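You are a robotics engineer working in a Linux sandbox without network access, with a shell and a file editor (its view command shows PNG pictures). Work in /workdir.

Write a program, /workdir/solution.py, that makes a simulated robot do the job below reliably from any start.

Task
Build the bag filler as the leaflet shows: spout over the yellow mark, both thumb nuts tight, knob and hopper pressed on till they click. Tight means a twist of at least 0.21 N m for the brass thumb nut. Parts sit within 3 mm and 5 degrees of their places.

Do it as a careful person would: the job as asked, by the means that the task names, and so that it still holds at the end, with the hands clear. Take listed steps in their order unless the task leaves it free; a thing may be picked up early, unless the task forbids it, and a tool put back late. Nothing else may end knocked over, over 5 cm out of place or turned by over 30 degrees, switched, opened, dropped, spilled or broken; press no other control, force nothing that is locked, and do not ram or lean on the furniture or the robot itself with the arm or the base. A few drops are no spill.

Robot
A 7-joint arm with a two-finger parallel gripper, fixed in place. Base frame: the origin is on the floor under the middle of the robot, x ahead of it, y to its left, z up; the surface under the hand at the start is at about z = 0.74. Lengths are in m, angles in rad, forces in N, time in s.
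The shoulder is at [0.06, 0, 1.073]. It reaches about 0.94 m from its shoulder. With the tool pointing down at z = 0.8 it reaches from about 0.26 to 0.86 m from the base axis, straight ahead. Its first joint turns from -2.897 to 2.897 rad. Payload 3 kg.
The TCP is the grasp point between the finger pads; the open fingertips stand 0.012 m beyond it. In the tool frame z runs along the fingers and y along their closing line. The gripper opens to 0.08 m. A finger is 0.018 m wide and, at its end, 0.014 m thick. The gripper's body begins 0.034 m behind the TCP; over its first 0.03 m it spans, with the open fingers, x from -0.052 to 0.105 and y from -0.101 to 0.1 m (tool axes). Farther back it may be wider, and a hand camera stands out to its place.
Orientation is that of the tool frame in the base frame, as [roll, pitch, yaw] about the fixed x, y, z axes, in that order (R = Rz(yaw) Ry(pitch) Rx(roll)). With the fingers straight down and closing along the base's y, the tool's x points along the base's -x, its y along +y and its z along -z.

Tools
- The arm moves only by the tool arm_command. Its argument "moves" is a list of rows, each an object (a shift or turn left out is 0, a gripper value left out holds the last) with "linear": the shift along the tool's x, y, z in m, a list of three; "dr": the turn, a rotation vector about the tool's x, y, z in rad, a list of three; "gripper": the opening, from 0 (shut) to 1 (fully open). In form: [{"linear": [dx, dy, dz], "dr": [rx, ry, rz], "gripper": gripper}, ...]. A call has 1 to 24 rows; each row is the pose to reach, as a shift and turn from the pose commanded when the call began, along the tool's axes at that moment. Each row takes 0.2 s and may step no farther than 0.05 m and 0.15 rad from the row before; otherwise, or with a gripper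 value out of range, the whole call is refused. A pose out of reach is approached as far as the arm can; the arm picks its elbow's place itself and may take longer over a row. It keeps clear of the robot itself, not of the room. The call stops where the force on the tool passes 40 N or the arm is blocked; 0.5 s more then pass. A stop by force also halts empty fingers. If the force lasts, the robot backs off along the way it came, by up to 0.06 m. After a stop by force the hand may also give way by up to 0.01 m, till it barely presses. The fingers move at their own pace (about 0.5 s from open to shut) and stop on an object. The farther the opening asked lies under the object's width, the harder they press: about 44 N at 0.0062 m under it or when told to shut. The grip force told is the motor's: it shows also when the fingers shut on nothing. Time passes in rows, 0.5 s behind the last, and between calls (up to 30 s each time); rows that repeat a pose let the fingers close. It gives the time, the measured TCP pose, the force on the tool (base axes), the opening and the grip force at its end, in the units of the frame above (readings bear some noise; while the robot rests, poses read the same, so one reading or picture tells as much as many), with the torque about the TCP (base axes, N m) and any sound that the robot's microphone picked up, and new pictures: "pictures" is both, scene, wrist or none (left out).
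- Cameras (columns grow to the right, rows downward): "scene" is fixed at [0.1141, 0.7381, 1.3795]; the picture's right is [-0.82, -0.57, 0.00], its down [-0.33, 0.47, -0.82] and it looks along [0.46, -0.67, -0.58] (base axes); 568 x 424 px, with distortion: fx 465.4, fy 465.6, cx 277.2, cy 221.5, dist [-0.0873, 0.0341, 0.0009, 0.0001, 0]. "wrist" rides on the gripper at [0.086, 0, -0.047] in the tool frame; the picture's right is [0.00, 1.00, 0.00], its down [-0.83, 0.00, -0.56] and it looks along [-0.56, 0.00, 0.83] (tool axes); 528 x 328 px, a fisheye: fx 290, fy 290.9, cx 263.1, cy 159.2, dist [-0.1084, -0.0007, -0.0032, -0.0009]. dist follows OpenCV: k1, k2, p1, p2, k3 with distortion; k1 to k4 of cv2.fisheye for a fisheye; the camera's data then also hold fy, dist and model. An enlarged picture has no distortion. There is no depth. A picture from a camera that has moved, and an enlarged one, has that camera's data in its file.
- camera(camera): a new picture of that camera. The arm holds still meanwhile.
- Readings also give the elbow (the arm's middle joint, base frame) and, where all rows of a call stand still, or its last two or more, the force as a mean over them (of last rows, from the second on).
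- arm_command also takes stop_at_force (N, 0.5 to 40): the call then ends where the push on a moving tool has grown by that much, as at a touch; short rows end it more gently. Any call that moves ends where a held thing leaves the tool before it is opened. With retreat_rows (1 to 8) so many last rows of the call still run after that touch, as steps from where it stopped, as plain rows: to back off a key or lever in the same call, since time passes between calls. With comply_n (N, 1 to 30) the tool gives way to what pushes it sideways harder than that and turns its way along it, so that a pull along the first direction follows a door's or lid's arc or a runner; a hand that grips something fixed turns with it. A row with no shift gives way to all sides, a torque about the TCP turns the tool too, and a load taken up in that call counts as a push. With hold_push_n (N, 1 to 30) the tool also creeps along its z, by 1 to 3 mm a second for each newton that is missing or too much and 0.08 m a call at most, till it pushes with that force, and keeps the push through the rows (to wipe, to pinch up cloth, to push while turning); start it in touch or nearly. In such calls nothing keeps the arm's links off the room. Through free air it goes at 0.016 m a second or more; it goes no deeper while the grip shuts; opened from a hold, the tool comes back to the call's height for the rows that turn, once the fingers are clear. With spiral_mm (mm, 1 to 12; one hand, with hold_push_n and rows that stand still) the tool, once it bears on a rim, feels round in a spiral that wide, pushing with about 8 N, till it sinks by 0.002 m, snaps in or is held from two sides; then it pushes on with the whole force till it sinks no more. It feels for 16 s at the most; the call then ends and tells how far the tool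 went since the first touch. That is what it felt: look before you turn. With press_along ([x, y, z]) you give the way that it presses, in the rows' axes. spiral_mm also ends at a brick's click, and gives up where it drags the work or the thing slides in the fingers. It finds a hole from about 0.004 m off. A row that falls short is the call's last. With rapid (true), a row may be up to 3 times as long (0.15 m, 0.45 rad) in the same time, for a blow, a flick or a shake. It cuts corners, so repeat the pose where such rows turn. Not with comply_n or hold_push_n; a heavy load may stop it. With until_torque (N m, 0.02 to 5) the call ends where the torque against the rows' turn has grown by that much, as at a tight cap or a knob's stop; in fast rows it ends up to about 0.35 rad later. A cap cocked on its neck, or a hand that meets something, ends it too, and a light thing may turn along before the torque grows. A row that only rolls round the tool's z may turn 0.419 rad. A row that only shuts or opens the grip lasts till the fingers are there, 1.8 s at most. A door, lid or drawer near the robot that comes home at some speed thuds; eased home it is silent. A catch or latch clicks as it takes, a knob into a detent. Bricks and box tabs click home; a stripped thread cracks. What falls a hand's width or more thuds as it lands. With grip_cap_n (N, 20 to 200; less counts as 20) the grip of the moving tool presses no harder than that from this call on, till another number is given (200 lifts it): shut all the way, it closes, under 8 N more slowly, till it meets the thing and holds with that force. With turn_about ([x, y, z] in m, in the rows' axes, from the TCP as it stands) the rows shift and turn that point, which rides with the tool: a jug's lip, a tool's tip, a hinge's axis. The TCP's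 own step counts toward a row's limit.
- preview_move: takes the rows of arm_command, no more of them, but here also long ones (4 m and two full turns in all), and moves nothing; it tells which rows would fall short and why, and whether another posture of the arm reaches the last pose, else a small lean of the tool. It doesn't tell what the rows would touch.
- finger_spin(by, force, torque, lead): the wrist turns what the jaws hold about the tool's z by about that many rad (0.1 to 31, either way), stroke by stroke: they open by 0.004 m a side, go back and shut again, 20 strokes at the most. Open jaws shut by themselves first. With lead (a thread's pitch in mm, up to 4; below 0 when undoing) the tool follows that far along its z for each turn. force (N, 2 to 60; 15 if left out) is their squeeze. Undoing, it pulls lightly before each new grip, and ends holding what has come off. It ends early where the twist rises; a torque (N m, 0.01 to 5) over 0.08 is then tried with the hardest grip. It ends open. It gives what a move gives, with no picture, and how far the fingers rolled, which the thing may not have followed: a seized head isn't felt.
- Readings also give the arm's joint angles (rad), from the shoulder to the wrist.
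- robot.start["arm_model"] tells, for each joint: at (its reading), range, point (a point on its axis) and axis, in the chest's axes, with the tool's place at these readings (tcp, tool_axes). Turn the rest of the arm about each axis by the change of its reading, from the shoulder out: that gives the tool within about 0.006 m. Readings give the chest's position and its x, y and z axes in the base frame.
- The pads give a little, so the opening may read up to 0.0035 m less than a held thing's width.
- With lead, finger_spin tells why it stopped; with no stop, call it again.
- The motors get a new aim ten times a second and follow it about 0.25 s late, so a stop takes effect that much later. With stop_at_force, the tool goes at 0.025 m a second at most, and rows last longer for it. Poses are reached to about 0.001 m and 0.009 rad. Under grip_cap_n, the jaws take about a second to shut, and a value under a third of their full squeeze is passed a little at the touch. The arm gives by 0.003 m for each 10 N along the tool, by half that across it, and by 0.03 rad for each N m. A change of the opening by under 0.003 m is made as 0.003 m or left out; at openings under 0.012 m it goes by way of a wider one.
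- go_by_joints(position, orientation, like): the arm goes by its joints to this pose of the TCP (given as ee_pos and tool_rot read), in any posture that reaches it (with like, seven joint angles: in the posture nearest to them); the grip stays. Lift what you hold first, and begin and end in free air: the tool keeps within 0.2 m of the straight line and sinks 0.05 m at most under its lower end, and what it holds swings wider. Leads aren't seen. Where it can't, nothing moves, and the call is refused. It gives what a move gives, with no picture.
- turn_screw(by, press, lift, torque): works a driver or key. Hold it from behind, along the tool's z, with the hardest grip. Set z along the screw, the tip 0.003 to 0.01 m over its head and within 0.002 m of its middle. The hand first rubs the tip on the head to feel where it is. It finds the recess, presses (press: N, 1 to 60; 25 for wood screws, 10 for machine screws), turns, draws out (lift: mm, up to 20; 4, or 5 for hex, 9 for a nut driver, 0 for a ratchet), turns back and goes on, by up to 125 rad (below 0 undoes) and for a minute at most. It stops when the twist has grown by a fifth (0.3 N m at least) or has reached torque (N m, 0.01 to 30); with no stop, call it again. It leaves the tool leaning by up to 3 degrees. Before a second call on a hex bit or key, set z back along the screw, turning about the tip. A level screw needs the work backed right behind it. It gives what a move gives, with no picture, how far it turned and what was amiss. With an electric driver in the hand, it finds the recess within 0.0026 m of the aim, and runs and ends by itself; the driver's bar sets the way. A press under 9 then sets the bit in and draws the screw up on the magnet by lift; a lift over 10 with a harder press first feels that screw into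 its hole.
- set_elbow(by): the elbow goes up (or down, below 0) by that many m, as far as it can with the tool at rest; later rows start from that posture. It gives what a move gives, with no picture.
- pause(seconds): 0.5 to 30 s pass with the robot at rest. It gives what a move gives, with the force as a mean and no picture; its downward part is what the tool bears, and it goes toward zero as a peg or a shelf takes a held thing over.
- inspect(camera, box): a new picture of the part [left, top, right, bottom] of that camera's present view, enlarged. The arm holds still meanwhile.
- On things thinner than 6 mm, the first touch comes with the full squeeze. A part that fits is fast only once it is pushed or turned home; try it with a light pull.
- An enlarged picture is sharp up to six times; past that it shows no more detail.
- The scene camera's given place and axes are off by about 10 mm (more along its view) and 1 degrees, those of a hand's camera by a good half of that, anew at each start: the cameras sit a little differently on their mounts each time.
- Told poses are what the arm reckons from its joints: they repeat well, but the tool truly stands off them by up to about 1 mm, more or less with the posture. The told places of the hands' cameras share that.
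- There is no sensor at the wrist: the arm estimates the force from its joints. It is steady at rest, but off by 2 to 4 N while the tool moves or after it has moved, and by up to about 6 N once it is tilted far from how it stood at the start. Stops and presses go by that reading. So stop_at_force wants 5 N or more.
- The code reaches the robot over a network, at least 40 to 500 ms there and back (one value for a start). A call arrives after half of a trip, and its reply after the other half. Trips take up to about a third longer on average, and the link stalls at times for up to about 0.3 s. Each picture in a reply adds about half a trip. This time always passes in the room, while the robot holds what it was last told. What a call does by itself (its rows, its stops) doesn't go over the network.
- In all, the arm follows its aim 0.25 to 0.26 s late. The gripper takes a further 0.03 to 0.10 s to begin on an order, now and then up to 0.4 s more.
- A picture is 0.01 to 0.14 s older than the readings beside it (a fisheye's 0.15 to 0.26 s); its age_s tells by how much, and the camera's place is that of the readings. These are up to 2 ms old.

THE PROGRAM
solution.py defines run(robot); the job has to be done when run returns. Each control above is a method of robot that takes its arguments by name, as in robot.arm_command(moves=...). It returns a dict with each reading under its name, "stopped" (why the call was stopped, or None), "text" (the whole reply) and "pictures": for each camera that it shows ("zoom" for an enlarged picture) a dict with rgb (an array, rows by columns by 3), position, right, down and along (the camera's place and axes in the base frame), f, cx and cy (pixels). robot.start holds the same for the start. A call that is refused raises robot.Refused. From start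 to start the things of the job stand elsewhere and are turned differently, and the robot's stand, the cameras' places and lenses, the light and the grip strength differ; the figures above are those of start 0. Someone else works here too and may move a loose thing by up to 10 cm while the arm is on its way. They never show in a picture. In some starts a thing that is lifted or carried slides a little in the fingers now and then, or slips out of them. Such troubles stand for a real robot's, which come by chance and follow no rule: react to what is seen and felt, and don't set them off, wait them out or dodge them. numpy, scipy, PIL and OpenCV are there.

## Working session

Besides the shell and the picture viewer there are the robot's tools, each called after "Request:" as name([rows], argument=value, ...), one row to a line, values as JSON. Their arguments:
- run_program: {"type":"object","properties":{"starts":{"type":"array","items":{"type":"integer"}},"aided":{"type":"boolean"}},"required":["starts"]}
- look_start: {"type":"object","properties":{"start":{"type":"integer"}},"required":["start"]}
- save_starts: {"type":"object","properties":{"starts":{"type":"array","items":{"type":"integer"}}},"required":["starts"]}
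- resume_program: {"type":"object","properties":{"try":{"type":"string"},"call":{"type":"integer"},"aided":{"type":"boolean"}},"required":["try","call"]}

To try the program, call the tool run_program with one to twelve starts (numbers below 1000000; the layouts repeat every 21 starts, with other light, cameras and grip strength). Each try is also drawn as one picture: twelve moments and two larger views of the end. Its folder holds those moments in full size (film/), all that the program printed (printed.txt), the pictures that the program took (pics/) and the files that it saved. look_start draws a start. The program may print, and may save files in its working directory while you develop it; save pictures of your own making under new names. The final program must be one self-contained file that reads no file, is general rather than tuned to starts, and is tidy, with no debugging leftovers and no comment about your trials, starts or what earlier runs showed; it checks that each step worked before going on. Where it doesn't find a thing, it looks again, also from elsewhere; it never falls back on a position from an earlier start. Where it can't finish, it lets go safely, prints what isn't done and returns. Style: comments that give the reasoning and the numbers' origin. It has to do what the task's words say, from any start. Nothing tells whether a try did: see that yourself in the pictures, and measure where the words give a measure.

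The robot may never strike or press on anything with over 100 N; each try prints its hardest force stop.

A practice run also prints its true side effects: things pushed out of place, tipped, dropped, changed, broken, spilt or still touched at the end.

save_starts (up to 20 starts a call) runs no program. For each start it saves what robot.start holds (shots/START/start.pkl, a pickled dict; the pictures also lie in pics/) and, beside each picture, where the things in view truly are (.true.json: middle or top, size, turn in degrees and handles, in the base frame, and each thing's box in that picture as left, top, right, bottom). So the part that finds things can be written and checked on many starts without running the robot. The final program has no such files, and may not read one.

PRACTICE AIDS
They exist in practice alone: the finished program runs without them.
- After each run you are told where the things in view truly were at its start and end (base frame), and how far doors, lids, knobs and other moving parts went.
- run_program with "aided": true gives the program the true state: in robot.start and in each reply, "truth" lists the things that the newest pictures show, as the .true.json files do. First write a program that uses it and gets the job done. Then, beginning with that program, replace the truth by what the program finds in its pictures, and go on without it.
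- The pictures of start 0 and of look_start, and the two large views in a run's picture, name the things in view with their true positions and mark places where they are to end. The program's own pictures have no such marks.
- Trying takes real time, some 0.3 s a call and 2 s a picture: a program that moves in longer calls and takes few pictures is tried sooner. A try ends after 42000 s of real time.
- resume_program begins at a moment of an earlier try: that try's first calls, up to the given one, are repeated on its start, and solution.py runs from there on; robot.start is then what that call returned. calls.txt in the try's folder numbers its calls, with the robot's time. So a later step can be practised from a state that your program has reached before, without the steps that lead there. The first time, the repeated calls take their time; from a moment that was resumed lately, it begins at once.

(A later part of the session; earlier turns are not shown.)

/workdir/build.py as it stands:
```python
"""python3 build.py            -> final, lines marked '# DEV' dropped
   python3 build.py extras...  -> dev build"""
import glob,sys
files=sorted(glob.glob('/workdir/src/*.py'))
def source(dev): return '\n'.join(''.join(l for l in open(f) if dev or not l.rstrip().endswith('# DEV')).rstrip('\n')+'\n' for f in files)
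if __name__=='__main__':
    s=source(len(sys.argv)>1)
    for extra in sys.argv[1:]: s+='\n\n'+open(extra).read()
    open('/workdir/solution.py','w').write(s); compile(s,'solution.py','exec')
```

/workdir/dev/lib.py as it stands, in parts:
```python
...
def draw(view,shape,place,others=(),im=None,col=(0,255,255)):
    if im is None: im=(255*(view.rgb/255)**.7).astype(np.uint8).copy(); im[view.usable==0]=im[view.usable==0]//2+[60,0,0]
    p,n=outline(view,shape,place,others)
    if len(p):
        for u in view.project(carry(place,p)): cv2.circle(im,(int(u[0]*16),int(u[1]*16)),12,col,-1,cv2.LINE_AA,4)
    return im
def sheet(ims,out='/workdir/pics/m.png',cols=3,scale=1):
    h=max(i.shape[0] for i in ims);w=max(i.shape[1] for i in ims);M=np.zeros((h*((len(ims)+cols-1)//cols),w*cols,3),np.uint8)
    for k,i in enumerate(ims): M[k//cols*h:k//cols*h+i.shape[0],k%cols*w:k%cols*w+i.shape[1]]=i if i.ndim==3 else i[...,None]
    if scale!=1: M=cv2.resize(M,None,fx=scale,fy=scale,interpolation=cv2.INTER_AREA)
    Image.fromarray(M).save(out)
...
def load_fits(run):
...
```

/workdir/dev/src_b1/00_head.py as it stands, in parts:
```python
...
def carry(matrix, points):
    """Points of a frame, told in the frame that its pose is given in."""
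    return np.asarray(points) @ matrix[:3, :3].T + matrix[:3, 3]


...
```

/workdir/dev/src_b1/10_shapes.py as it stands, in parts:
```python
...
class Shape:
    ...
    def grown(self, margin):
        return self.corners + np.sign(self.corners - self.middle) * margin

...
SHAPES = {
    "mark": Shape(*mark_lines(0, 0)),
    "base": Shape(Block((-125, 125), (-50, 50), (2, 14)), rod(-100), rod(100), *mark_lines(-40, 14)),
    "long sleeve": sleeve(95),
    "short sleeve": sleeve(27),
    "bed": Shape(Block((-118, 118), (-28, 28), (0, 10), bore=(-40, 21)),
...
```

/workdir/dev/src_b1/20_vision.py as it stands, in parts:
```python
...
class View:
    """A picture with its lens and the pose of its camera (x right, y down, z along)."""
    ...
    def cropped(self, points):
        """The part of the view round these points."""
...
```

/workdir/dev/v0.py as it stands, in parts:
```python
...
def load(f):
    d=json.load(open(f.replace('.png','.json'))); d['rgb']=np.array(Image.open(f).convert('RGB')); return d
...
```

```bash
cd /workdir
for s in 24 26 28; do echo "== $s"; grep -v "^   \(hover\|grip\|first\|host\|plan\|stroke\|press\)" runs/014_start$s/printed.txt | grep -v "False #" | grep -v "torque grew" | cut -c1-150 | awk '/^   (down|check)/{printf "%s;", $0; next} {print}' | sed 's/  */ /g; s/ -\?0.0//g' | head -90; done
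```

```text
== 24
SURVEY call 53 sim 110 cpu 54 real 483 [-4.9 -1.0 2.6 3.7 5.3 5.4] bed[659.6 -54 748] top[831.3 -56.7 745] sli[356.4 -396.1 756] hop[448 -534.8 779] l
LONG SLEEVE call 53 sim 110 cpu 54 real 483
 > 65 arm_command stopped in row 4: the held thing left the tool; the commanded pose is now the measured one
Trouble with the long sleeve: the long sleeve slipped out of the fingers.
SURVEY call 103 sim 240 cpu 107 real 795 [-4.9 -1.0 2.6 3.7 5.3 5.4] bed[659.7 -54.1 748] top[831.2 -57.1 745] sli[356.5 -396.4 756] hop[447.9 -535.1 
LONG SLEEVE call 103 sim 240 cpu 107 real 795
 down [0.2 -0.5 35.8] [-2.6 3.9 1.6] #7; check [-0.1 1.1] 0.793 #8;LONG SLEEVE call 130 sim 326 cpu 113 real 1014
 down [0.8 -0.1 35.6] [1.3 1.6 0.7] #14; check [0.2 -0.1] 0.815 #15;BED call 156 sim 380 cpu 117 real 1152
 > 178 arm_command stopped in row 17: FORCE
 down [-0.5 -0.5 0.1] [-0.4 0.2 0.3] #21; check [-0.7 -0.7 -0.6] 0.884 #22;SPOUT call 182 sim 434 cpu 120 real 1375
Trouble with the spout: the spout is not where it was seen.
SURVEY call 222 sim 519 cpu 152 real 1706 [-4.9 -1.0 2.6 3.7 5.3 5.4] top[831.2 -56.9 745] sli[356.4 -396.2 756] hop[447.7 -535 779] lid[190 -485.4 75
SPOUT call 222 sim 519 cpu 152 real 1706
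 down [-1.1 -0.5 20.3] [1.2 1.8 -0.3] #29; check [0.7 1.1] 0.557 #30;SHORT SLEEVE call 248 sim 595 cpu 159 real 1947
 > 256 arm_command stopped in row 4: FORCE
 > 257 arm_command stopped in row 3: FORCE
Trouble with the short sleeve: the fingers did not get round the short sleeve.
SURVEY call 299 sim 696 cpu 187 real 2208 [-4.9 -1.0 2.6 3.7 5.3 5.4] top[830.8 -56.7 745] sli[356.5 -396.4 756] hop[447.9 -535.1 779] lid[190 -485.7 
SHORT SLEEVE call 299 sim 696 cpu 187 real 2208
 > 308 arm_command stopped in row 4: FORCE
 > 309 arm_command stopped in row 3: FORCE
Trouble with the short sleeve: the fingers did not get round the short sleeve.
SURVEY call 351 sim 821 cpu 213 real 2502 [-4.9 -1.0 2.6 3.7 5.3 5.4] top[831.2 -56.6 745] sli[356.3 -396.3 756] hop[447.8 -534.7 779] lid[190.1 -485.
SHORT SLEEVE call 351 sim 821 cpu 213 real 2502
 > 360 arm_command stopped in row 5: FORCE
 > 361 arm_command stopped in row 3: FORCE
Trouble with the short sleeve: the fingers did not get round the short sleeve.
SURVEY call 403 sim 944 cpu 240 real 2791 [-4.9 -1.0 2.6 3.7 5.3 5.4] top[831 -56.8 745] sli[356.3 -396.1 756] hop[447.7 -534.8 779] lid[189.9 -485.7 
SHORT SLEEVE call 403 sim 944 cpu 240 real 2791
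 > 425 arm_command stopped in row 14: FORCE
 down [0.7 -0.2] [0.0 1.7 1.5] #39; check [-0.5 -0.2] 0.694 #40;SHORT SLEEVE call 429 sim 1018 cpu 245 real 3000
 slide [-1.4 0.2 9.8] 0.986 True #46
 > 452 arm_command stopped in row 14: FORCE
 down [1.0 0.1 -0.1] [-0.6 2.1 0.6] #49; check [-0.6 0.1] 0.771 #50;SLIDE call 456 sim 1071 cpu 250 real 3199
 down [0.9 -0.1 0.3] [1.5 1.3 3.9] #56; check [-1.2 -0.6 1.8] 0.748 #57;TOP PLATE call 481 sim 1120 cpu 253 real 3361
 > 502 arm_command stopped in row 7: FORCE
 down [0.6 -0.9 -0.2] [-0.9 1.7 -0.7] #63; check [-0.2 -0.4 1.1] 0.871 #64;NUT call 506 sim 1170 cpu 257 real 3467
 slide [-1.8 0.3 0.3 -0.4] 0.951 True #70
 > 531 arm_command stopped in row 3: FORCE
 down [-0.1 0.8 0.7] [-0.3 3.7 0.3] #73; check [0.1 -0.2] 0.764 #74; check [0.1 0.3] 0.703 #75;NUT call 567 sim 1334 cpu 265 real 4244
 slide [0.4 -0.3 2.5 20.5] 0.939 True #81
 > 590 arm_command stopped in row 3: FORCE
 down [-0.3 -0.1 0.4] [-0.2 0.3 -0.7] #84; check [0.0] 0.747 #85; check [0.4 0.4] 0.753 #86;KNOB call 626 sim 1492 cpu 270 real 4978
 slide [1.1 -0.4 -0.5 -14.6] 0.846 True #92
 > 649 arm_command stopped in row 3: FORCE
 down [1.4 -0.3] [0.1 2.0 0.8] #95; check [-0.7 -0.2] 0.839 #96; > 661 arm_command heard: snap
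HOPPER call 662 sim 1563 cpu 274 real 5139
 down [0.2 -0.3 0.2] [1.5 -1.0 -1.0] #102; check [0.2 0.6] 0.728 #103; > 695 arm_command heard: snap
LID call 696 sim 1630 cpu 278 real 5331
 > 705 arm_command stops so far: 1, the hardest at 40 N | stopped in row 1: the force on the tool passed its limit at 40 N (the readings are from 
Trouble with the lid: what the fingers felt was not the lid.
SURVEY call 747 sim 1730 cpu 291 real 5534 [-4.9 -1.0 2.6 3.7 5.3 5.4] lid[190.2 -485.6 756] bas[512.8 -156.9 828] lon[594.3 -214.8 801.5] lon[431.3 -
LID call 747 sim 1730 cpu 291 real 5534
 down [0.2 0.1 -1.2] [-1.3 -0.9] #110; check [-0.4 0.2] 0.707 #111;The bag filler is built.
END real 5721
== 26
SURVEY call 53 sim 90 cpu 59 real 464 [-0.9 -2.9 -3.8 15.3 4.5 -9.6] bed[581.5 381.4 748] top[573.7 516.5 745] sli[616.1 -34.1 756] hop[762.2 -164.2 7
LONG SLEEVE call 53 sim 90 cpu 59 real 464
 slide [-1.7 0.1 0.5 -1.7] 0.98 True #5
 down [0.8 1.2 35.3] [-3.9 0.3 0.8] #8; check [1.3 0.3] 0.831 #9;LONG SLEEVE call 82 sim 168 cpu 68 real 682
 down [-0.1 -0.5 35.3] [-3.9 -1.2 1.3] #15; check [1.4 -0.6] 0.766 #16;BED call 108 sim 215 cpu 75 real 852
 down [0.1 0.5 25.4] [0.7 0.1 -0.8] #22; check [-0.1 -0.9 -0.5] 0.893 #23;SPOUT call 133 sim 262 cpu 83 real 988
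 down [-0.8 -0.6 20.4] [-0.5 -1.3 0.4] #29; check [0.2 -0.2] 0.751 #30;SHORT SLEEVE call 158 sim 305 cpu 90 real 1084
 > 179 arm_command stopped in row 14: FORCE
 down [-0.1 0.4] [-0.3 -1.0 1.4] #36; check [-0.0 0.3] 0.734 #37;SHORT SLEEVE call 183 sim 347 cpu 96 real 1199
 > 205 arm_command stopped in row 5: FORCE
 > 206 arm_command stopped in row 2: FORCE
 > 207 arm_command stopped in row 11: FORCE
 down [0.0 -0.4 0.8] [-0.5 0.2 1.9] #43; check [-1.4 -0.3] 0.722 #44;SLIDE call 211 sim 396 cpu 100 real 1419
 > 231 arm_command stopped in row 8: FORCE
 down [-0.7 0.1 -0.1] [-0.1 -0.2 2.9] #50; check [0.5 -0.3 2.1] 0.771 #51;TOP PLATE call 236 sim 440 cpu 103 real 1669
 down [-0.2 0.3 0.1] [1.8 -2.9 4.4] #57; check [-0.0 -0.2 2.2] 0.961 #58;NUT call 262 sim 483 cpu 107 real 1879
 > 284 arm_command stopped in row 3: FORCE
 down [-0.1 -0.7 0.3] [1.0 -0.8 1.6] #64; check [-0.3 0.2] 0.798 #65; check [0.2 -0.2] 0.74 #66;NUT call 320 sim 611 cpu 113 real 2639
 > 343 arm_command stopped in row 3: FORCE
 down [-0.4 -0.8 0.3] [-0.8 0.9 1.9] #72; check [-0.2 0.1] 0.808 #73; check [0.6 -0.6] 0.768 #74;KNOB call 379 sim 745 cpu 118 real 3376
 down [0.1 -1.1 -1.0] [-0.4 -0.8 4.7] #80; check [0.2 -0.9] 0.855 #81; > 412 arm_command heard: snap
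HOPPER call 413 sim 797 cpu 123 real 3490
 down [0.5 0.4 0.3] [0.0 0.1] #87; check [1.4 -1.3] 0.445 #88; check [0.1 0.6] 0.476 #89; caught [0.0 -0.7 -1.4 -0.6 -0.1] 0.947 #90
 > 448 arm_command heard: snap
LID call 449 sim 858 cpu 128 real 3626
 > 469 arm_command stopped in row 8: FORCE
 > 470 arm_command stopped in row 4: FORCE
 > 471 arm_command the tool went since the first touch: [0.0004,008,038] | stopped in row 3: it sank and bears again, or is held from tw
 spiral [0.0 -0.8 -1.6] #96
 down [0.0 -0.8 -1.6] [0.5 0.5 1.0] #96; check [2.0 -0.5] 0.582 #97;The bag filler is built.
END real 3777
== 28
SURVEY call 52 sim 93 cpu 56 real 471 [1.3 -2.7 8.5 2.7 -5.8 -7.6] bed[553.2 306.7 748] top[609.5 414.4 745] sli[526.3 -85.7 756] hop[738.4 -210.6 779
LONG SLEEVE call 52 sim 93 cpu 56 real 471
 down [-0.6 0.1 36.2] [2.4 -0.4 0.2] #5; check [0.4 0.6] 0.774 #6;LONG SLEEVE call 79 sim 172 cpu 63 real 666
 slide [-1.2 0.5 0.5 11.0] 0.95 True #12
 down [0.1 1.2 35.9] [0.3 -0.2 0.6] #15; check [0.3 -0.1] 0.71 #16;BED call 107 sim 225 cpu 72 real 820
 > 131 arm_command stopped in row 17: FORCE
 down [0.9 0.2 -0.2] [0.2 -5.0 0.8] #22; check [-0.3 0.1 0.2] 0.911 #23;SPOUT call 135 sim 282 cpu 78 real 993
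 down [-0.1 -2.3 20.2] [0.3 -0.3] #29; check [-1.8 0.7] 0.595 #30;SHORT SLEEVE call 160 sim 332 cpu 86 real 1122
 down [0.1 0.9 -0.1] [0.1 -0.2 3.6] #36; check [-1.2 0.2] 0.721 #37;SHORT SLEEVE call 185 sim 378 cpu 91 real 1252
 down [1.3 0.3 0.1] [-0.6 -0.7 3.7] #43; check [-0.4 1.4] 0.728 #44;SLIDE call 210 sim 424 cpu 97 real 1505
 down [0.5 0.3] [-1.1 -0.3 4.4] #50; check [0.1 0.8 -3.8] 0.746 #51;TOP PLATE call 235 sim 468 cpu 100 real 1749
 > 256 arm_command stopped in row 7: FORCE
 down [-0.3 0.4 0.2] [0.2 -1.8 1.5] #57; check [-0.8 0.2 1.7] 0.911 #58;NUT call 260 sim 514 cpu 105 real 1951
 > 282 arm_command stopped in row 3: FORCE
 down [0.0 -0.1 0.7] [0.3 -1.9 1.5] #64; check [-0.4 0.6] 0.802 #65; check [0.2 -0.5] 0.811 #66;NUT call 323 sim 660 cpu 110 real 2801
 > 343 arm_command stopped in row 3: FORCE
 down [0.3 0.2] [1.2 -1.1 1.9] #72; check [-0.4 0.5] 0.799 #73; check [0.1 -0.5] 0.76 #74;KNOB call 389 sim 816 cpu 114 real 3614
 slide [1.9 0.2 -1.0 -74.5] 0.92 True #80
 > 412 arm_command stopped in row 3: FORCE
 down [0.2 -0.3 0.9] [-2.1 -1.2 3.7] #83; check [0.3 0.6] 0.871 #84; > 424 arm_command heard: snap
HOPPER call 425 sim 879 cpu 121 real 3782
 down [0.1 0.1 0.4] [-0.1 -0.8 1.2] #90; check [1.0 -0.1] 0.504 #91; check [-0.6 1.0] 0.653 #92; > 460 arm_command heard: snap
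LID call 461 sim 942 cpu 125 real 3948
 down [0.1 0.4 -0.5] [-0.5 -2.3 -1.0] #98; check [0.7 -0.3] 0.647 #99;The bag filler is built.
END real 4034
```

```bash
cd /workdir && for s in 25 33 24; do echo == $s; grep -B7 -m1 "left the tool" runs/014_start$s/printed.txt | cut -c1-140; done; grep -c . runs/014_start25/calls.txt; sed -n '166,173p' runs/014_start25/calls.txt | cut -c1-200; grep -h "slide .*True" runs/014_*/printed.txt | cut -c1-80 | tr '\n' ';'; echo; for s in 22 23 24 25 26 27 28 31 33 35 37 39; do echo $s $(grep -c "slide .*True" runs/014_start$s/printed.txt) $(grep -c "grip " runs/014_start$s/printed.txt); done | tr '\n' ';'
```

```text
== 25
   down [-1.1 1.6 20.6] [0.4 0.3 -0.8] #29
   check [-0.7 -1.6 -0.0 -0.0 -0.0 0.0] 0.572 #30
SHORT SLEEVE call 158 sim 296 cpu 88 real 1057
   plan 1.1 [-5.0 -5.0] 0 600 [0.0 0.0 27.0] 0 #30
   hover [0.0 0.6 -0.0] 0.728 0.74 #31
   grip 18.4 43.2 [-0.6 -0.8 0.3] [-0.3 0.4 -0.5 -1.6 -3.7 -0.0] #31
   first [-0.2 -0.6 0.1 -0.0 0.5 0.0] 0.755 #32
     > 171 arm_command heard: thud | stopped in row 9: the held thing left the tool; the commanded pose is now the measured one
== 33
   check [-0.0 -0.2 -0.0 -0.0 0.0 0.0] 0.771 #6
LONG SLEEVE call 80 sim 174 cpu 65 real 654
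   plan 3.08 [0.0 0.0] 36 666 [-0.0 0.0 93.0] 0 #6
   hover [-0.7 1.4 -0.0] 0.845 0.748 #7
   grip 18.1 48.6 [-0.8 -0.9 0.1] [0.2 -0.9 0.6 1.6 2.0 -3.4] #7
   first [-0.1 0.0 0.0 -0.0 0.0 -0.0] 0.787 #8
   host [-0.2 0.3 -0.0 -0.0 -0.0 1.9] 0.867 #9
     > 94 arm_command heard: thud | stopped in row 5: the held thing left the tool; the commanded pose is now the measured one
== 24
SURVEY call 53 sim 110 cpu 54 real 483 [-4.9 -1.0 2.6 3.7 5.3 5.4] bed[659.6 -54 748] top[831.3 -56.7 745] sli[356.4 -396.1 756] hop[448 -53
LONG SLEEVE call 53 sim 110 cpu 54 real 483
   plan 3.08 [0.0 -0.0] 36 672 [0.0 0.0 93.0] 0 #-1
   hover [0.3 -0.0 -0.0] 0.799 0.748 #0
   grip 19 46.7 [1.1 0.8 -0.6] [-0.8 -0.3 -0.0 1.6 -2.0 5.2] #0
   first [-0.3 0.4 -0.0 -0.0 0.4 0.0] 0.854 #1
     > 65 arm_command stopped in row 4: the held thing left the tool; the commanded pose is now the measured one
336
166 312.7 s arm_command
167 314.3 s arm_command
168 315.4 s arm_command
169 315.5 s inspect
170 317.0 s arm_command
171 321.6 s arm_command
172 323.1 s arm_command
173 324.5 s arm_command
   slide [-0.8 0.3 -0.0 -0.0 -0.6 4.5] 0.804 True #19;   slide [-1.4 -0.0 0.2 0.0 9.8 -0.0] 0.986 True #46;   slide [-1.8 0.3 0.3 -0.0 -0.4 0.0] 0.951 True #70;   slide [0.4 -0.3 2.5 -0.0 20.5 -0.0] 0.939 True #81;   slide [1.1 -0.4 -0.5 0.0 -14.6 0.0] 0.846 True #92;   slide [0.3 -0.7 0.4 0.0 -0.2 -3.5] 0.735 True #19;   slide [-1.7 0.1 0.5 -0.0 -1.7 0.0] 0.98 True #5;   slide [-1.2 0.5 0.5 0.0 11.0 -0.0] 0.95 True #12;   slide [1.9 0.2 -1.0 0.0 -74.5 -0.0] 0.92 True #80;   slide [0.2 -0.5 1.1 -0.0 -1.7 -0.0] 0.928 True #5;   slide [-1.2 -1.0 0.3 0.0 12.9 -0.0] 0.985 True #37;   slide [-1.0 0.5 -0.4 -0.0 -1.5 -0.9] 1 True #46;   slide [-1.1 0.3 0.6 0.0 43.9 2.1] 0.925 True #19;
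22 1 7;23 0 5;24 4 15;25 1 8;26 1 13;27 0 6;28 2 13;31 3 6;33 0 3;35 0 5;37 0 2;39 1 8;
```

```bash
cd /workdir/dev && cat >> lib.py <<'E'
def load_survey(run,i=0):
    vs=[]
    for d in pickle.load(open(f'/workdir/runs/{run}/surveys.pkl','rb'))[i]:
        v=View(dict(rgb=cv2.imdecode(d['png'],1),f=d['focal'][0],fy=d['focal'][1],cx=d['centre'][0],cy=d['centre'][1],position=d['told'][:3,3],right=d['told'][:3,0],down=d['told'][:3,1],along=d['told'][:3,2]))
        v.pose=d['pose']; v.usable=cv2.imdecode(d['usable'],0); vs.append(v)
    return vs
def bright(im): return (255*(im/255)**.7).astype(np.uint8)
def pick_fits(runs,pred):
    return [(r,i,e) for r in runs for i,e in enumerate(load_fits(r)) if pred(r,i,e)]
def show(entries,cols=6,size=280,refit=None,raw=False):
    ims=[]
    for r,i,e in entries:
        v=e['views'][-1]; found,sup=refit(e) if refit else (e['found'],e['support'])
        v=v.cropped(carry(found,SHAPES[e['kind']].grown(.012))); k=size/max(v.size)
        import copy as _c
        w=_c.copy(v); w.rgb=cv2.resize(v.rgb,None,fx=k,fy=k,interpolation=cv2.INTER_AREA if k<1 else cv2.INTER_CUBIC); w.usable=cv2.resize(v.usable,w.rgb.shape[1::-1]); w.size=np.array(w.rgb.shape[1::-1]); w.focal=v.focal*k; w.centre=(v.centre+.5)*k-.5
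        im=bright(w.rgb) if raw else draw(w,SHAPES[e['kind']],found,e['others'])
        cv2.putText(im,f"{r[-2:]} #{i} {sup:.2f}",(3,14),0,.5,(255,255,0),1); ims.append(im)
    sheet(ims,cols=cols)
B14=[f'014_start{s}' for s in (22,23,24,25,26,27,28,31,33,35,37,39)]
E
cat > t_y.py <<'E'
from lib import *
E=pick_fits(B14,lambda r,i,e:e['kind']=='spout' and abs(e['spread'][0]-.003)<1e-6)
E+=pick_fits(B14,lambda r,i,e:e['support']<.56 and e['kind']!='spout' and e['sigma'] is None and abs(e['spread'][1]-.001)>1e-6)
print([(r[-2:],i,e['kind'],round(e['support'],2)) for r,i,e in E]); show(E[:24])
E
python3 t_y.py
```

```text
[('22', 30, 'spout', 0.46), ('22', 31, 'spout', 0.45), ('23', 27, 'spout', 0.44), ('23', 28, 'spout', 0.53), ('24', 30, 'spout', 0.56), ('25', 30, 'spout', 0.57), ('26', 30, 'spout', 0.75), ('27', 28, 'spout', 0.46), ('27', 29, 'spout', 0.51), ('28', 30, 'spout', 0.59), ('31', 31, 'spout', 0.97), ('39', 30, 'spout', 0.46), ('39', 31, 'spout', 0.54), ('26', 77, 'slide', 0.52), ('26', 88, 'hopper', 0.45), ('26', 89, 'hopper', 0.48), ('27', 14, 'bed', 0.19), ('28', 77, 'slide', 0.52), ('28', 91, 'hopper', 0.5), ('31', 17, 'bed', 0.47), ('31', 47, 'short sleeve', 0.41), ('37', 7, 'long sleeve', 0.48)]
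```

View /workdir/pics/m.png

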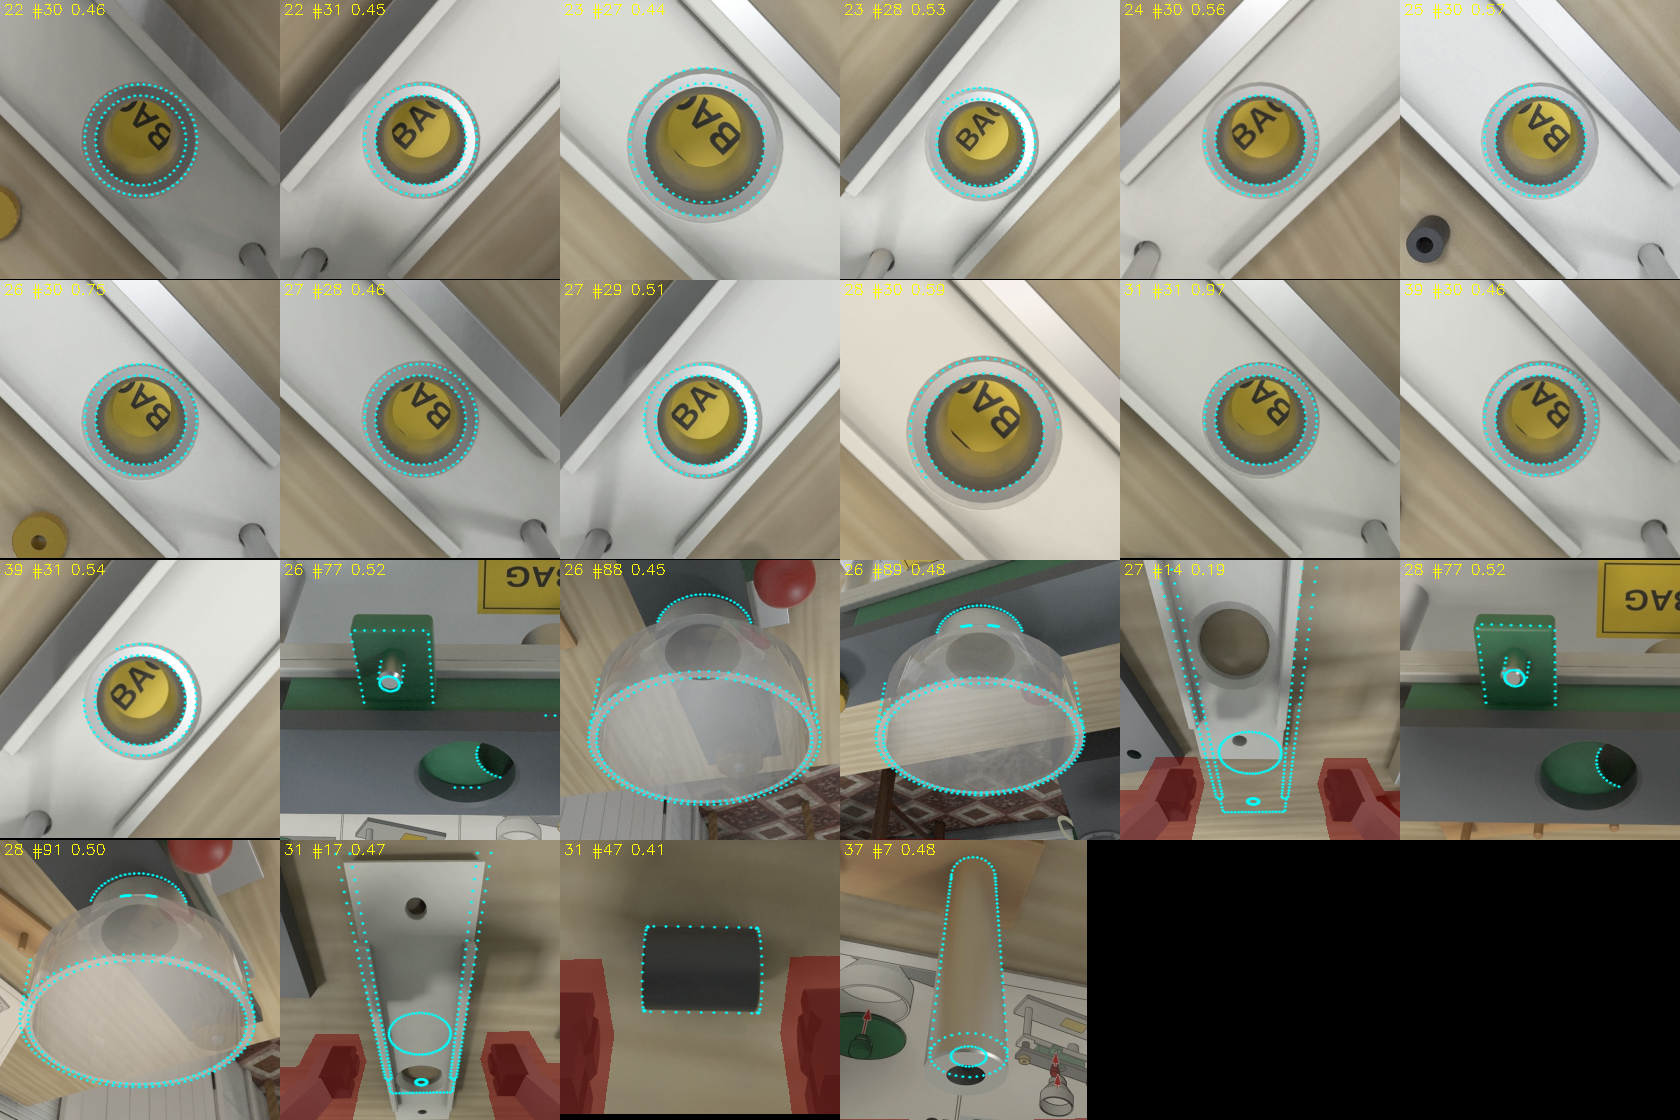

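```bash
cd /workdir && ls && wc -l src/*.py
```

```text
ana.py
build.py
dev
mont.py
pics
runs
shots
solution.py
src
start0
  108 src/00_head.py
  184 src/10_shapes.py
  244 src/20_vision.py
  304 src/30_survey.py
  204 src/40_arm.py
  138 src/50_plan.py
  193 src/60_job.py
  392 src/70_mount.py
 1767 total
```

```bash
cd /workdir && cat src/00_head.py src/10_shapes.py
```

```text
"""Builds the bag filler in the order of its leaflet.

The hand camera is first calibrated on the frame of the yellow mark. A survey from above gives
the rough places of the parts and a height map of all that the hand has to keep clear of. Each
part is then measured from near by, picked, measured again in the fingers, set on with a force
guard, and looked at in its place before the next one is fetched.

Frames: poses are 4x4 matrices. A part's origin is the middle of its underside, z up. The base's
x runs through its rods, with the mark on the -x side; the leaflet looks at it from -y.
Lengths are in m unless a name or comment says mm.
"""
import copy
import itertools
from collections import namedtuple

import cv2
import numpy as np
from scipy import ndimage
from scipy.optimize import least_squares
from scipy.spatial import cKDTree
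from scipy.spatial.transform import Rotation

MM = 0.001
TABLE = 0.74


# ---------------------------------------------------------------------------------------------
# Poses
# ---------------------------------------------------------------------------------------------

def pose(position=(0, 0, 0), rotation=np.eye(3)):
    matrix = np.eye(4)
    matrix[:3, :3] = rotation
    matrix[:3, 3] = position
    return matrix


def shift(x=0.0, y=0.0, z=0.0):
    return pose((x, y, z))


def turn(x=0.0, y=0.0, z=0.0):
    """A turn by this rotation vector."""
    return pose(rotation=Rotation.from_rotvec([x, y, z]).as_matrix())


def nudge(six):
    """Shift and rotation vector as a pose; also takes a stack of them."""
    six = np.asarray(six, float)
    matrix = np.zeros(six.shape[:-1] + (4, 4))
    matrix[..., :3, :3] = Rotation.from_rotvec(six[..., 3:]).as_matrix()
    matrix[..., :3, 3] = six[..., :3]
    matrix[..., 3, 3] = 1
    return matrix


def as_six(matrix):
    return np.r_[matrix[:3, 3], Rotation.from_matrix(matrix[:3, :3]).as_rotvec()]


inv = np.linalg.inv


def carry(matrix, points):
    """Points of a frame, told in the frame that its pose is given in."""
    return np.asarray(points) @ matrix[:3, :3].T + matrix[:3, 3]


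def lifted(matrix, height):
    return shift(z=height) @ matrix


def level(x, y, z, yaw=0.0):
    return shift(x, y, z) @ turn(z=yaw)


def yaw_of(matrix):
    """Heading of the frame's x, read off its y so that a pitch does not matter."""
    return np.arctan2(-matrix[0, 1], matrix[1, 1])


def pitch_of(tool):
    return np.arctan2(tool[2, 0], -tool[2, 2])


def wrap(angle):
    return (angle + np.pi) % (2 * np.pi) - np.pi


def unit(vectors):
    return vectors / (np.linalg.norm(vectors, axis=-1, keepdims=True) + 1e-12)


def apart(a, b):
    """Level distance between two poses."""
    return np.linalg.norm(a[:2, 3] - b[:2, 3])


def hand_pose(position, yaw, pitch=0.0):
    """Fingers down, the camera behind them as seen along yaw; pitch > 0 lifts the camera."""
    return level(*position, yaw) @ turn(y=pitch) @ turn(y=np.pi)


def line(start, end, step=0.045):
    """Poses on the straight way, at most a step and 0.14 rad apart (rows may be 0.05 m, 0.15 rad)."""
    six = as_six(inv(start) @ end)
    count = int(max(np.linalg.norm(six[:3]) / step, np.linalg.norm(six[3:]) / 0.14)) + 1
    return list(start @ nudge(six * np.arange(1, count + 1)[:, None] / count))

# ---------------------------------------------------------------------------------------------
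# Shapes. All sizes are in mm, measured on enlarged pictures of the parts.
# Each piece tells its edges (points and directions) as seen from an eye, its inside and its surface.
# ---------------------------------------------------------------------------------------------

def circle(radius, z, centre):
    angles = np.linspace(0, 2 * np.pi, int(np.clip(radius / MM * 3, 32, 90)), endpoint=False)
    c, s = np.cos(angles), np.sin(angles)
    return np.c_[radius * c, radius * s, z + 0 * c] + centre, np.c_[-s, c, 0 * c]


def segment(a, b):
    count = int(np.clip(np.linalg.norm(b - a) / (3 * MM), 2, 40))
    share = (np.arange(count)[:, None] + 0.5) / count
    return a + share * (b - a), np.tile(unit(b - a), (count, 1))


class Turned:
    """A body of revolution: its outline as (radius, height), and the circles that show as edges."""

    def __init__(self, outline, circles, at=(0, 0), rounded=False):
        self.outline = np.array(outline, float).reshape(-1, 2) * MM
        self.centre = np.array([*at, 0.0]) * MM
        self.rounded = rounded
        self.circles = [circle(r * MM, z * MM, self.centre) for r, z in circles]

    def edges(self, eye):
        found = list(self.circles)
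        eye = eye - self.centre
        towards = np.arctan2(eye[1], eye[0])
        last = None
        for a, b in zip(self.outline[:-1], self.outline[1:]):
            # The silhouette lies where the surface normal is square to the line of sight.
            outward, upward = unit(np.array([b[1] - a[1], a[0] - b[0]]))
            cosine = (outward * a[0] + upward * (a[1] - eye[2])) / (outward * np.hypot(*eye[:2]) + 1e-9)
            if abs(cosine) < 1 and b[1] - a[1] > MM:
                for angle in towards + np.array([-1, 1]) * np.arccos(cosine):
                    ends = [np.array([r * np.cos(angle), r * np.sin(angle), z]) + self.centre for r, z in (a, b)]
                    found.append(segment(*ends))
            if self.rounded and last is not None:
                # Between two bands it runs along their common circle.
                points, directions = circle(*a, self.centre)
                facing = directions[:, 1] * np.cos(towards) - directions[:, 0] * np.sin(towards)
                between = (facing - last) * (facing - cosine) < 0
                found.append((points[between], directions[between]))
            last = cosine
        return found

    def holds(self, points, margin):
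        points = points - self.centre
        radii, heights = self.outline.T
        z = points[..., 2]
        return ((np.hypot(points[..., 0], points[..., 1]) < np.interp(z, heights, radii) + margin)
                & (z > heights[0] - margin) & (z < heights[-1] + margin))

    def cloud(self):
        if not len(self.outline):
            return np.zeros((0, 3))
        radii, heights = self.outline.T
        rings = [(np.interp(z, heights, radii), z) for z in np.r_[heights, np.arange(heights[0], heights[-1], 0.012)]]
        rings += [(r, heights[-1]) for r in np.arange(0, radii[-1], 0.008)]
        return np.vstack([circle(r, z, self.centre)[0][::2] for r, z in rings])


class Block:
    """A box, or with no height a printed rectangle. Only its level edges are sharp enough to use."""

    def __init__(self, x, y, z, underside=True, bore=(0, 0)):
        self.low, self.high = np.array([x, y, z], float).T * MM
        self.bore_x, self.bore_radius = np.array(bore) * MM
        self.lines = []
        for height in {self.high[2], self.low[2] if underside else self.high[2]}:
            corners = np.array([[x[i] * MM, y[j] * MM, height] for i, j in ((0, 0), (1, 0), (1, 1), (0, 1))])
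            self.lines += [segment(corners[k - 1], corners[k]) for k in range(4)]

    def edges(self, eye):
        return self.lines

    def holds(self, points, margin):
        return (np.all((points > self.low - margin) & (points < self.high + margin), axis=-1)
                & (np.hypot(points[..., 0] - self.bore_x, points[..., 1]) >= self.bore_radius))

    def cloud(self):
        axes = [np.linspace(a, b, int((b - a) / 0.008) + 2) for a, b in zip(self.low, self.high)]
        return np.stack(np.meshgrid(*axes), -1).reshape(-1, 3)


def hole(radius, z, x=0):
    return Turned([], [(radius, z)], (x, 0))


class Shape:
    def __init__(self, *pieces):
        self.pieces = pieces
        clouds = [piece.cloud() for piece in pieces]
        self.solids = [(piece, cloud.min(0), cloud.max(0)) for piece, cloud in zip(pieces, clouds) if len(cloud)]
        self.cloud = np.vstack(clouds)   # for the clearance checks
        self.low, self.high = self.cloud.min(0), self.cloud.max(0)
        self.height = self.high[2]
        self.middle = (self.low + self.high) / 2
        self.corners = np.array(list(itertools.product(*zip(self.low, self.high))))

    def grown(self, margin):
        return self.corners + np.sign(self.corners - self.middle) * margin

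    def holds(self, points, margin=0.0):
        return np.any([piece.holds(points, margin) for piece, _, _ in self.solids], axis=0)

    def hides(self, points, eye):
        """Which points lie behind the shape; the margin lets grazing lines of sight pass."""
        hidden = np.zeros(len(points), bool)
        rays = unit(eye - points) + 1e-12
        for piece, low, high in self.solids:
            bounds = (np.array([low, high])[:, None] - points) / rays
            enter = np.maximum(bounds.min(0).max(1), 0.7 * MM)
            leave = np.minimum(bounds.max(0).min(1), np.linalg.norm(eye - points, axis=1))
            near = (enter < leave) & ~hidden
            steps = enter[near, None] + (leave - enter)[near, None] * np.linspace(0, 1, 24) ** 1.5
            hidden[near] = piece.holds(points[near, None] + rays[near, None] * steps[..., None], -0.25 * MM).any(1)
        return hidden

    def edges(self, eye):
        points, directions = map(np.vstack, zip(*(e for piece in self.pieces for e in piece.edges(eye))))
        seen = ~self.hides(points, eye)
        return points[seen], directions[seen]


ROD_X = 100 * MM
MARK_X = -40 * MM          # the mark and the spout's hole
PIN = (25.5 * MM, -43 * MM)
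BASE_TOP = 14 * MM
ROD_TOP = 174 * MM
MARK_ON_BASE = shift(MARK_X, 0, BASE_TOP)
THREAD_PITCH = 1.25 * MM   # M8


def mark_lines(x, z):
    """The two sides of the mark's black line, and the mark's own edge."""
    return [Block((x - a, x + a), (-b, b), (z, z)) for a, b in ((30.5, 20.5), (31.6, 21.6), (35, 25))]


def rod(x):
    return Turned([(4, 14), (4, 171.5), (3, 174)], [(3, 174)], (x, 0))


def sleeve(height):
    return Shape(Turned([(10, 0), (10, height)], [(10, 0), (9.9, height), (4.55, height)]))


SHAPES = {
    "mark": Shape(*mark_lines(0, 0)),
    "base": Shape(Block((-125, 125), (-50, 50), (2, 14)), rod(-100), rod(100), *mark_lines(-40, 14)),
    "long sleeve": sleeve(95),
    "short sleeve": sleeve(27),
    "bed": Shape(Block((-118, 118), (-28, 28), (0, 10), bore=(-40, 21)),
                 Block((-84, 84), (23, 28), (9, 16), False), Block((-84, 84), (-28, -23), (9, 16), False),
                 hole(4.75, 10, -100), hole(4.75, 10, 100), hole(21.2, 10, -40)),
    "spout": Shape(Turned([(15, 0), (17, 35.5), (20.5, 39.5)], [(15, 0), (20.4, 39.5), (16.4, 39.5)])),
    "slide": Shape(Block((-69, 69), (-22, 22), (0, 26)), Block((12.5, 38.5), (-56, -21), (10, 20), False),
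                   hole(16, 26, -20), Turned([(4, 20), (4, 32)], [(3.3, 32)], (25.5, -43))),
    "top plate": Shape(Block((-118, 118), (-26, 26), (0, 10), bore=(0, 19)),
                       hole(4.75, 10, -100), hole(4.75, 10, 100), hole(19, 8.3)),
    "nut": Shape(Turned([(9, 0), (9, 4.9), (14.6, 5), (14.6, 16)], [(9, 0), (14.6, 5), (14.5, 16), (4.3, 16)])),
    "knob": Shape(Turned([(9, 0), (9, 7), (12.3, 15), (13.4, 21), (12.4, 26.5), (7.5, 30.5), (0, 31.7)],
                         [(9, 0)], rounded=True)),
    "hopper": Shape(Turned([(18.7, 0), (18.7, 7.9), (24, 8), (24, 23), (45.5, 50), (45, 78)],
                           [(18.7, 0), (24, 8), (45, 78), (42, 78)])),
    "lid": Shape(Turned([(41, 0), (41, 5.9), (47, 6), (47, 9.9), (8, 10), (8, 19.9), (12, 20), (12, 32)],
                        [(46.6, 6), (46.6, 10), (11.6, 20), (11.3, 31.7)])),
}


class Thing:
    """One part and where it is."""

    def __init__(self, kind, place):
        self.kind, self.shape, self.pose = kind, SHAPES[kind], place

    def points(self):
        return carry(self.pose, self.shape.cloud)

    def middle(self):
        return carry(self.pose, self.shape.middle)
```

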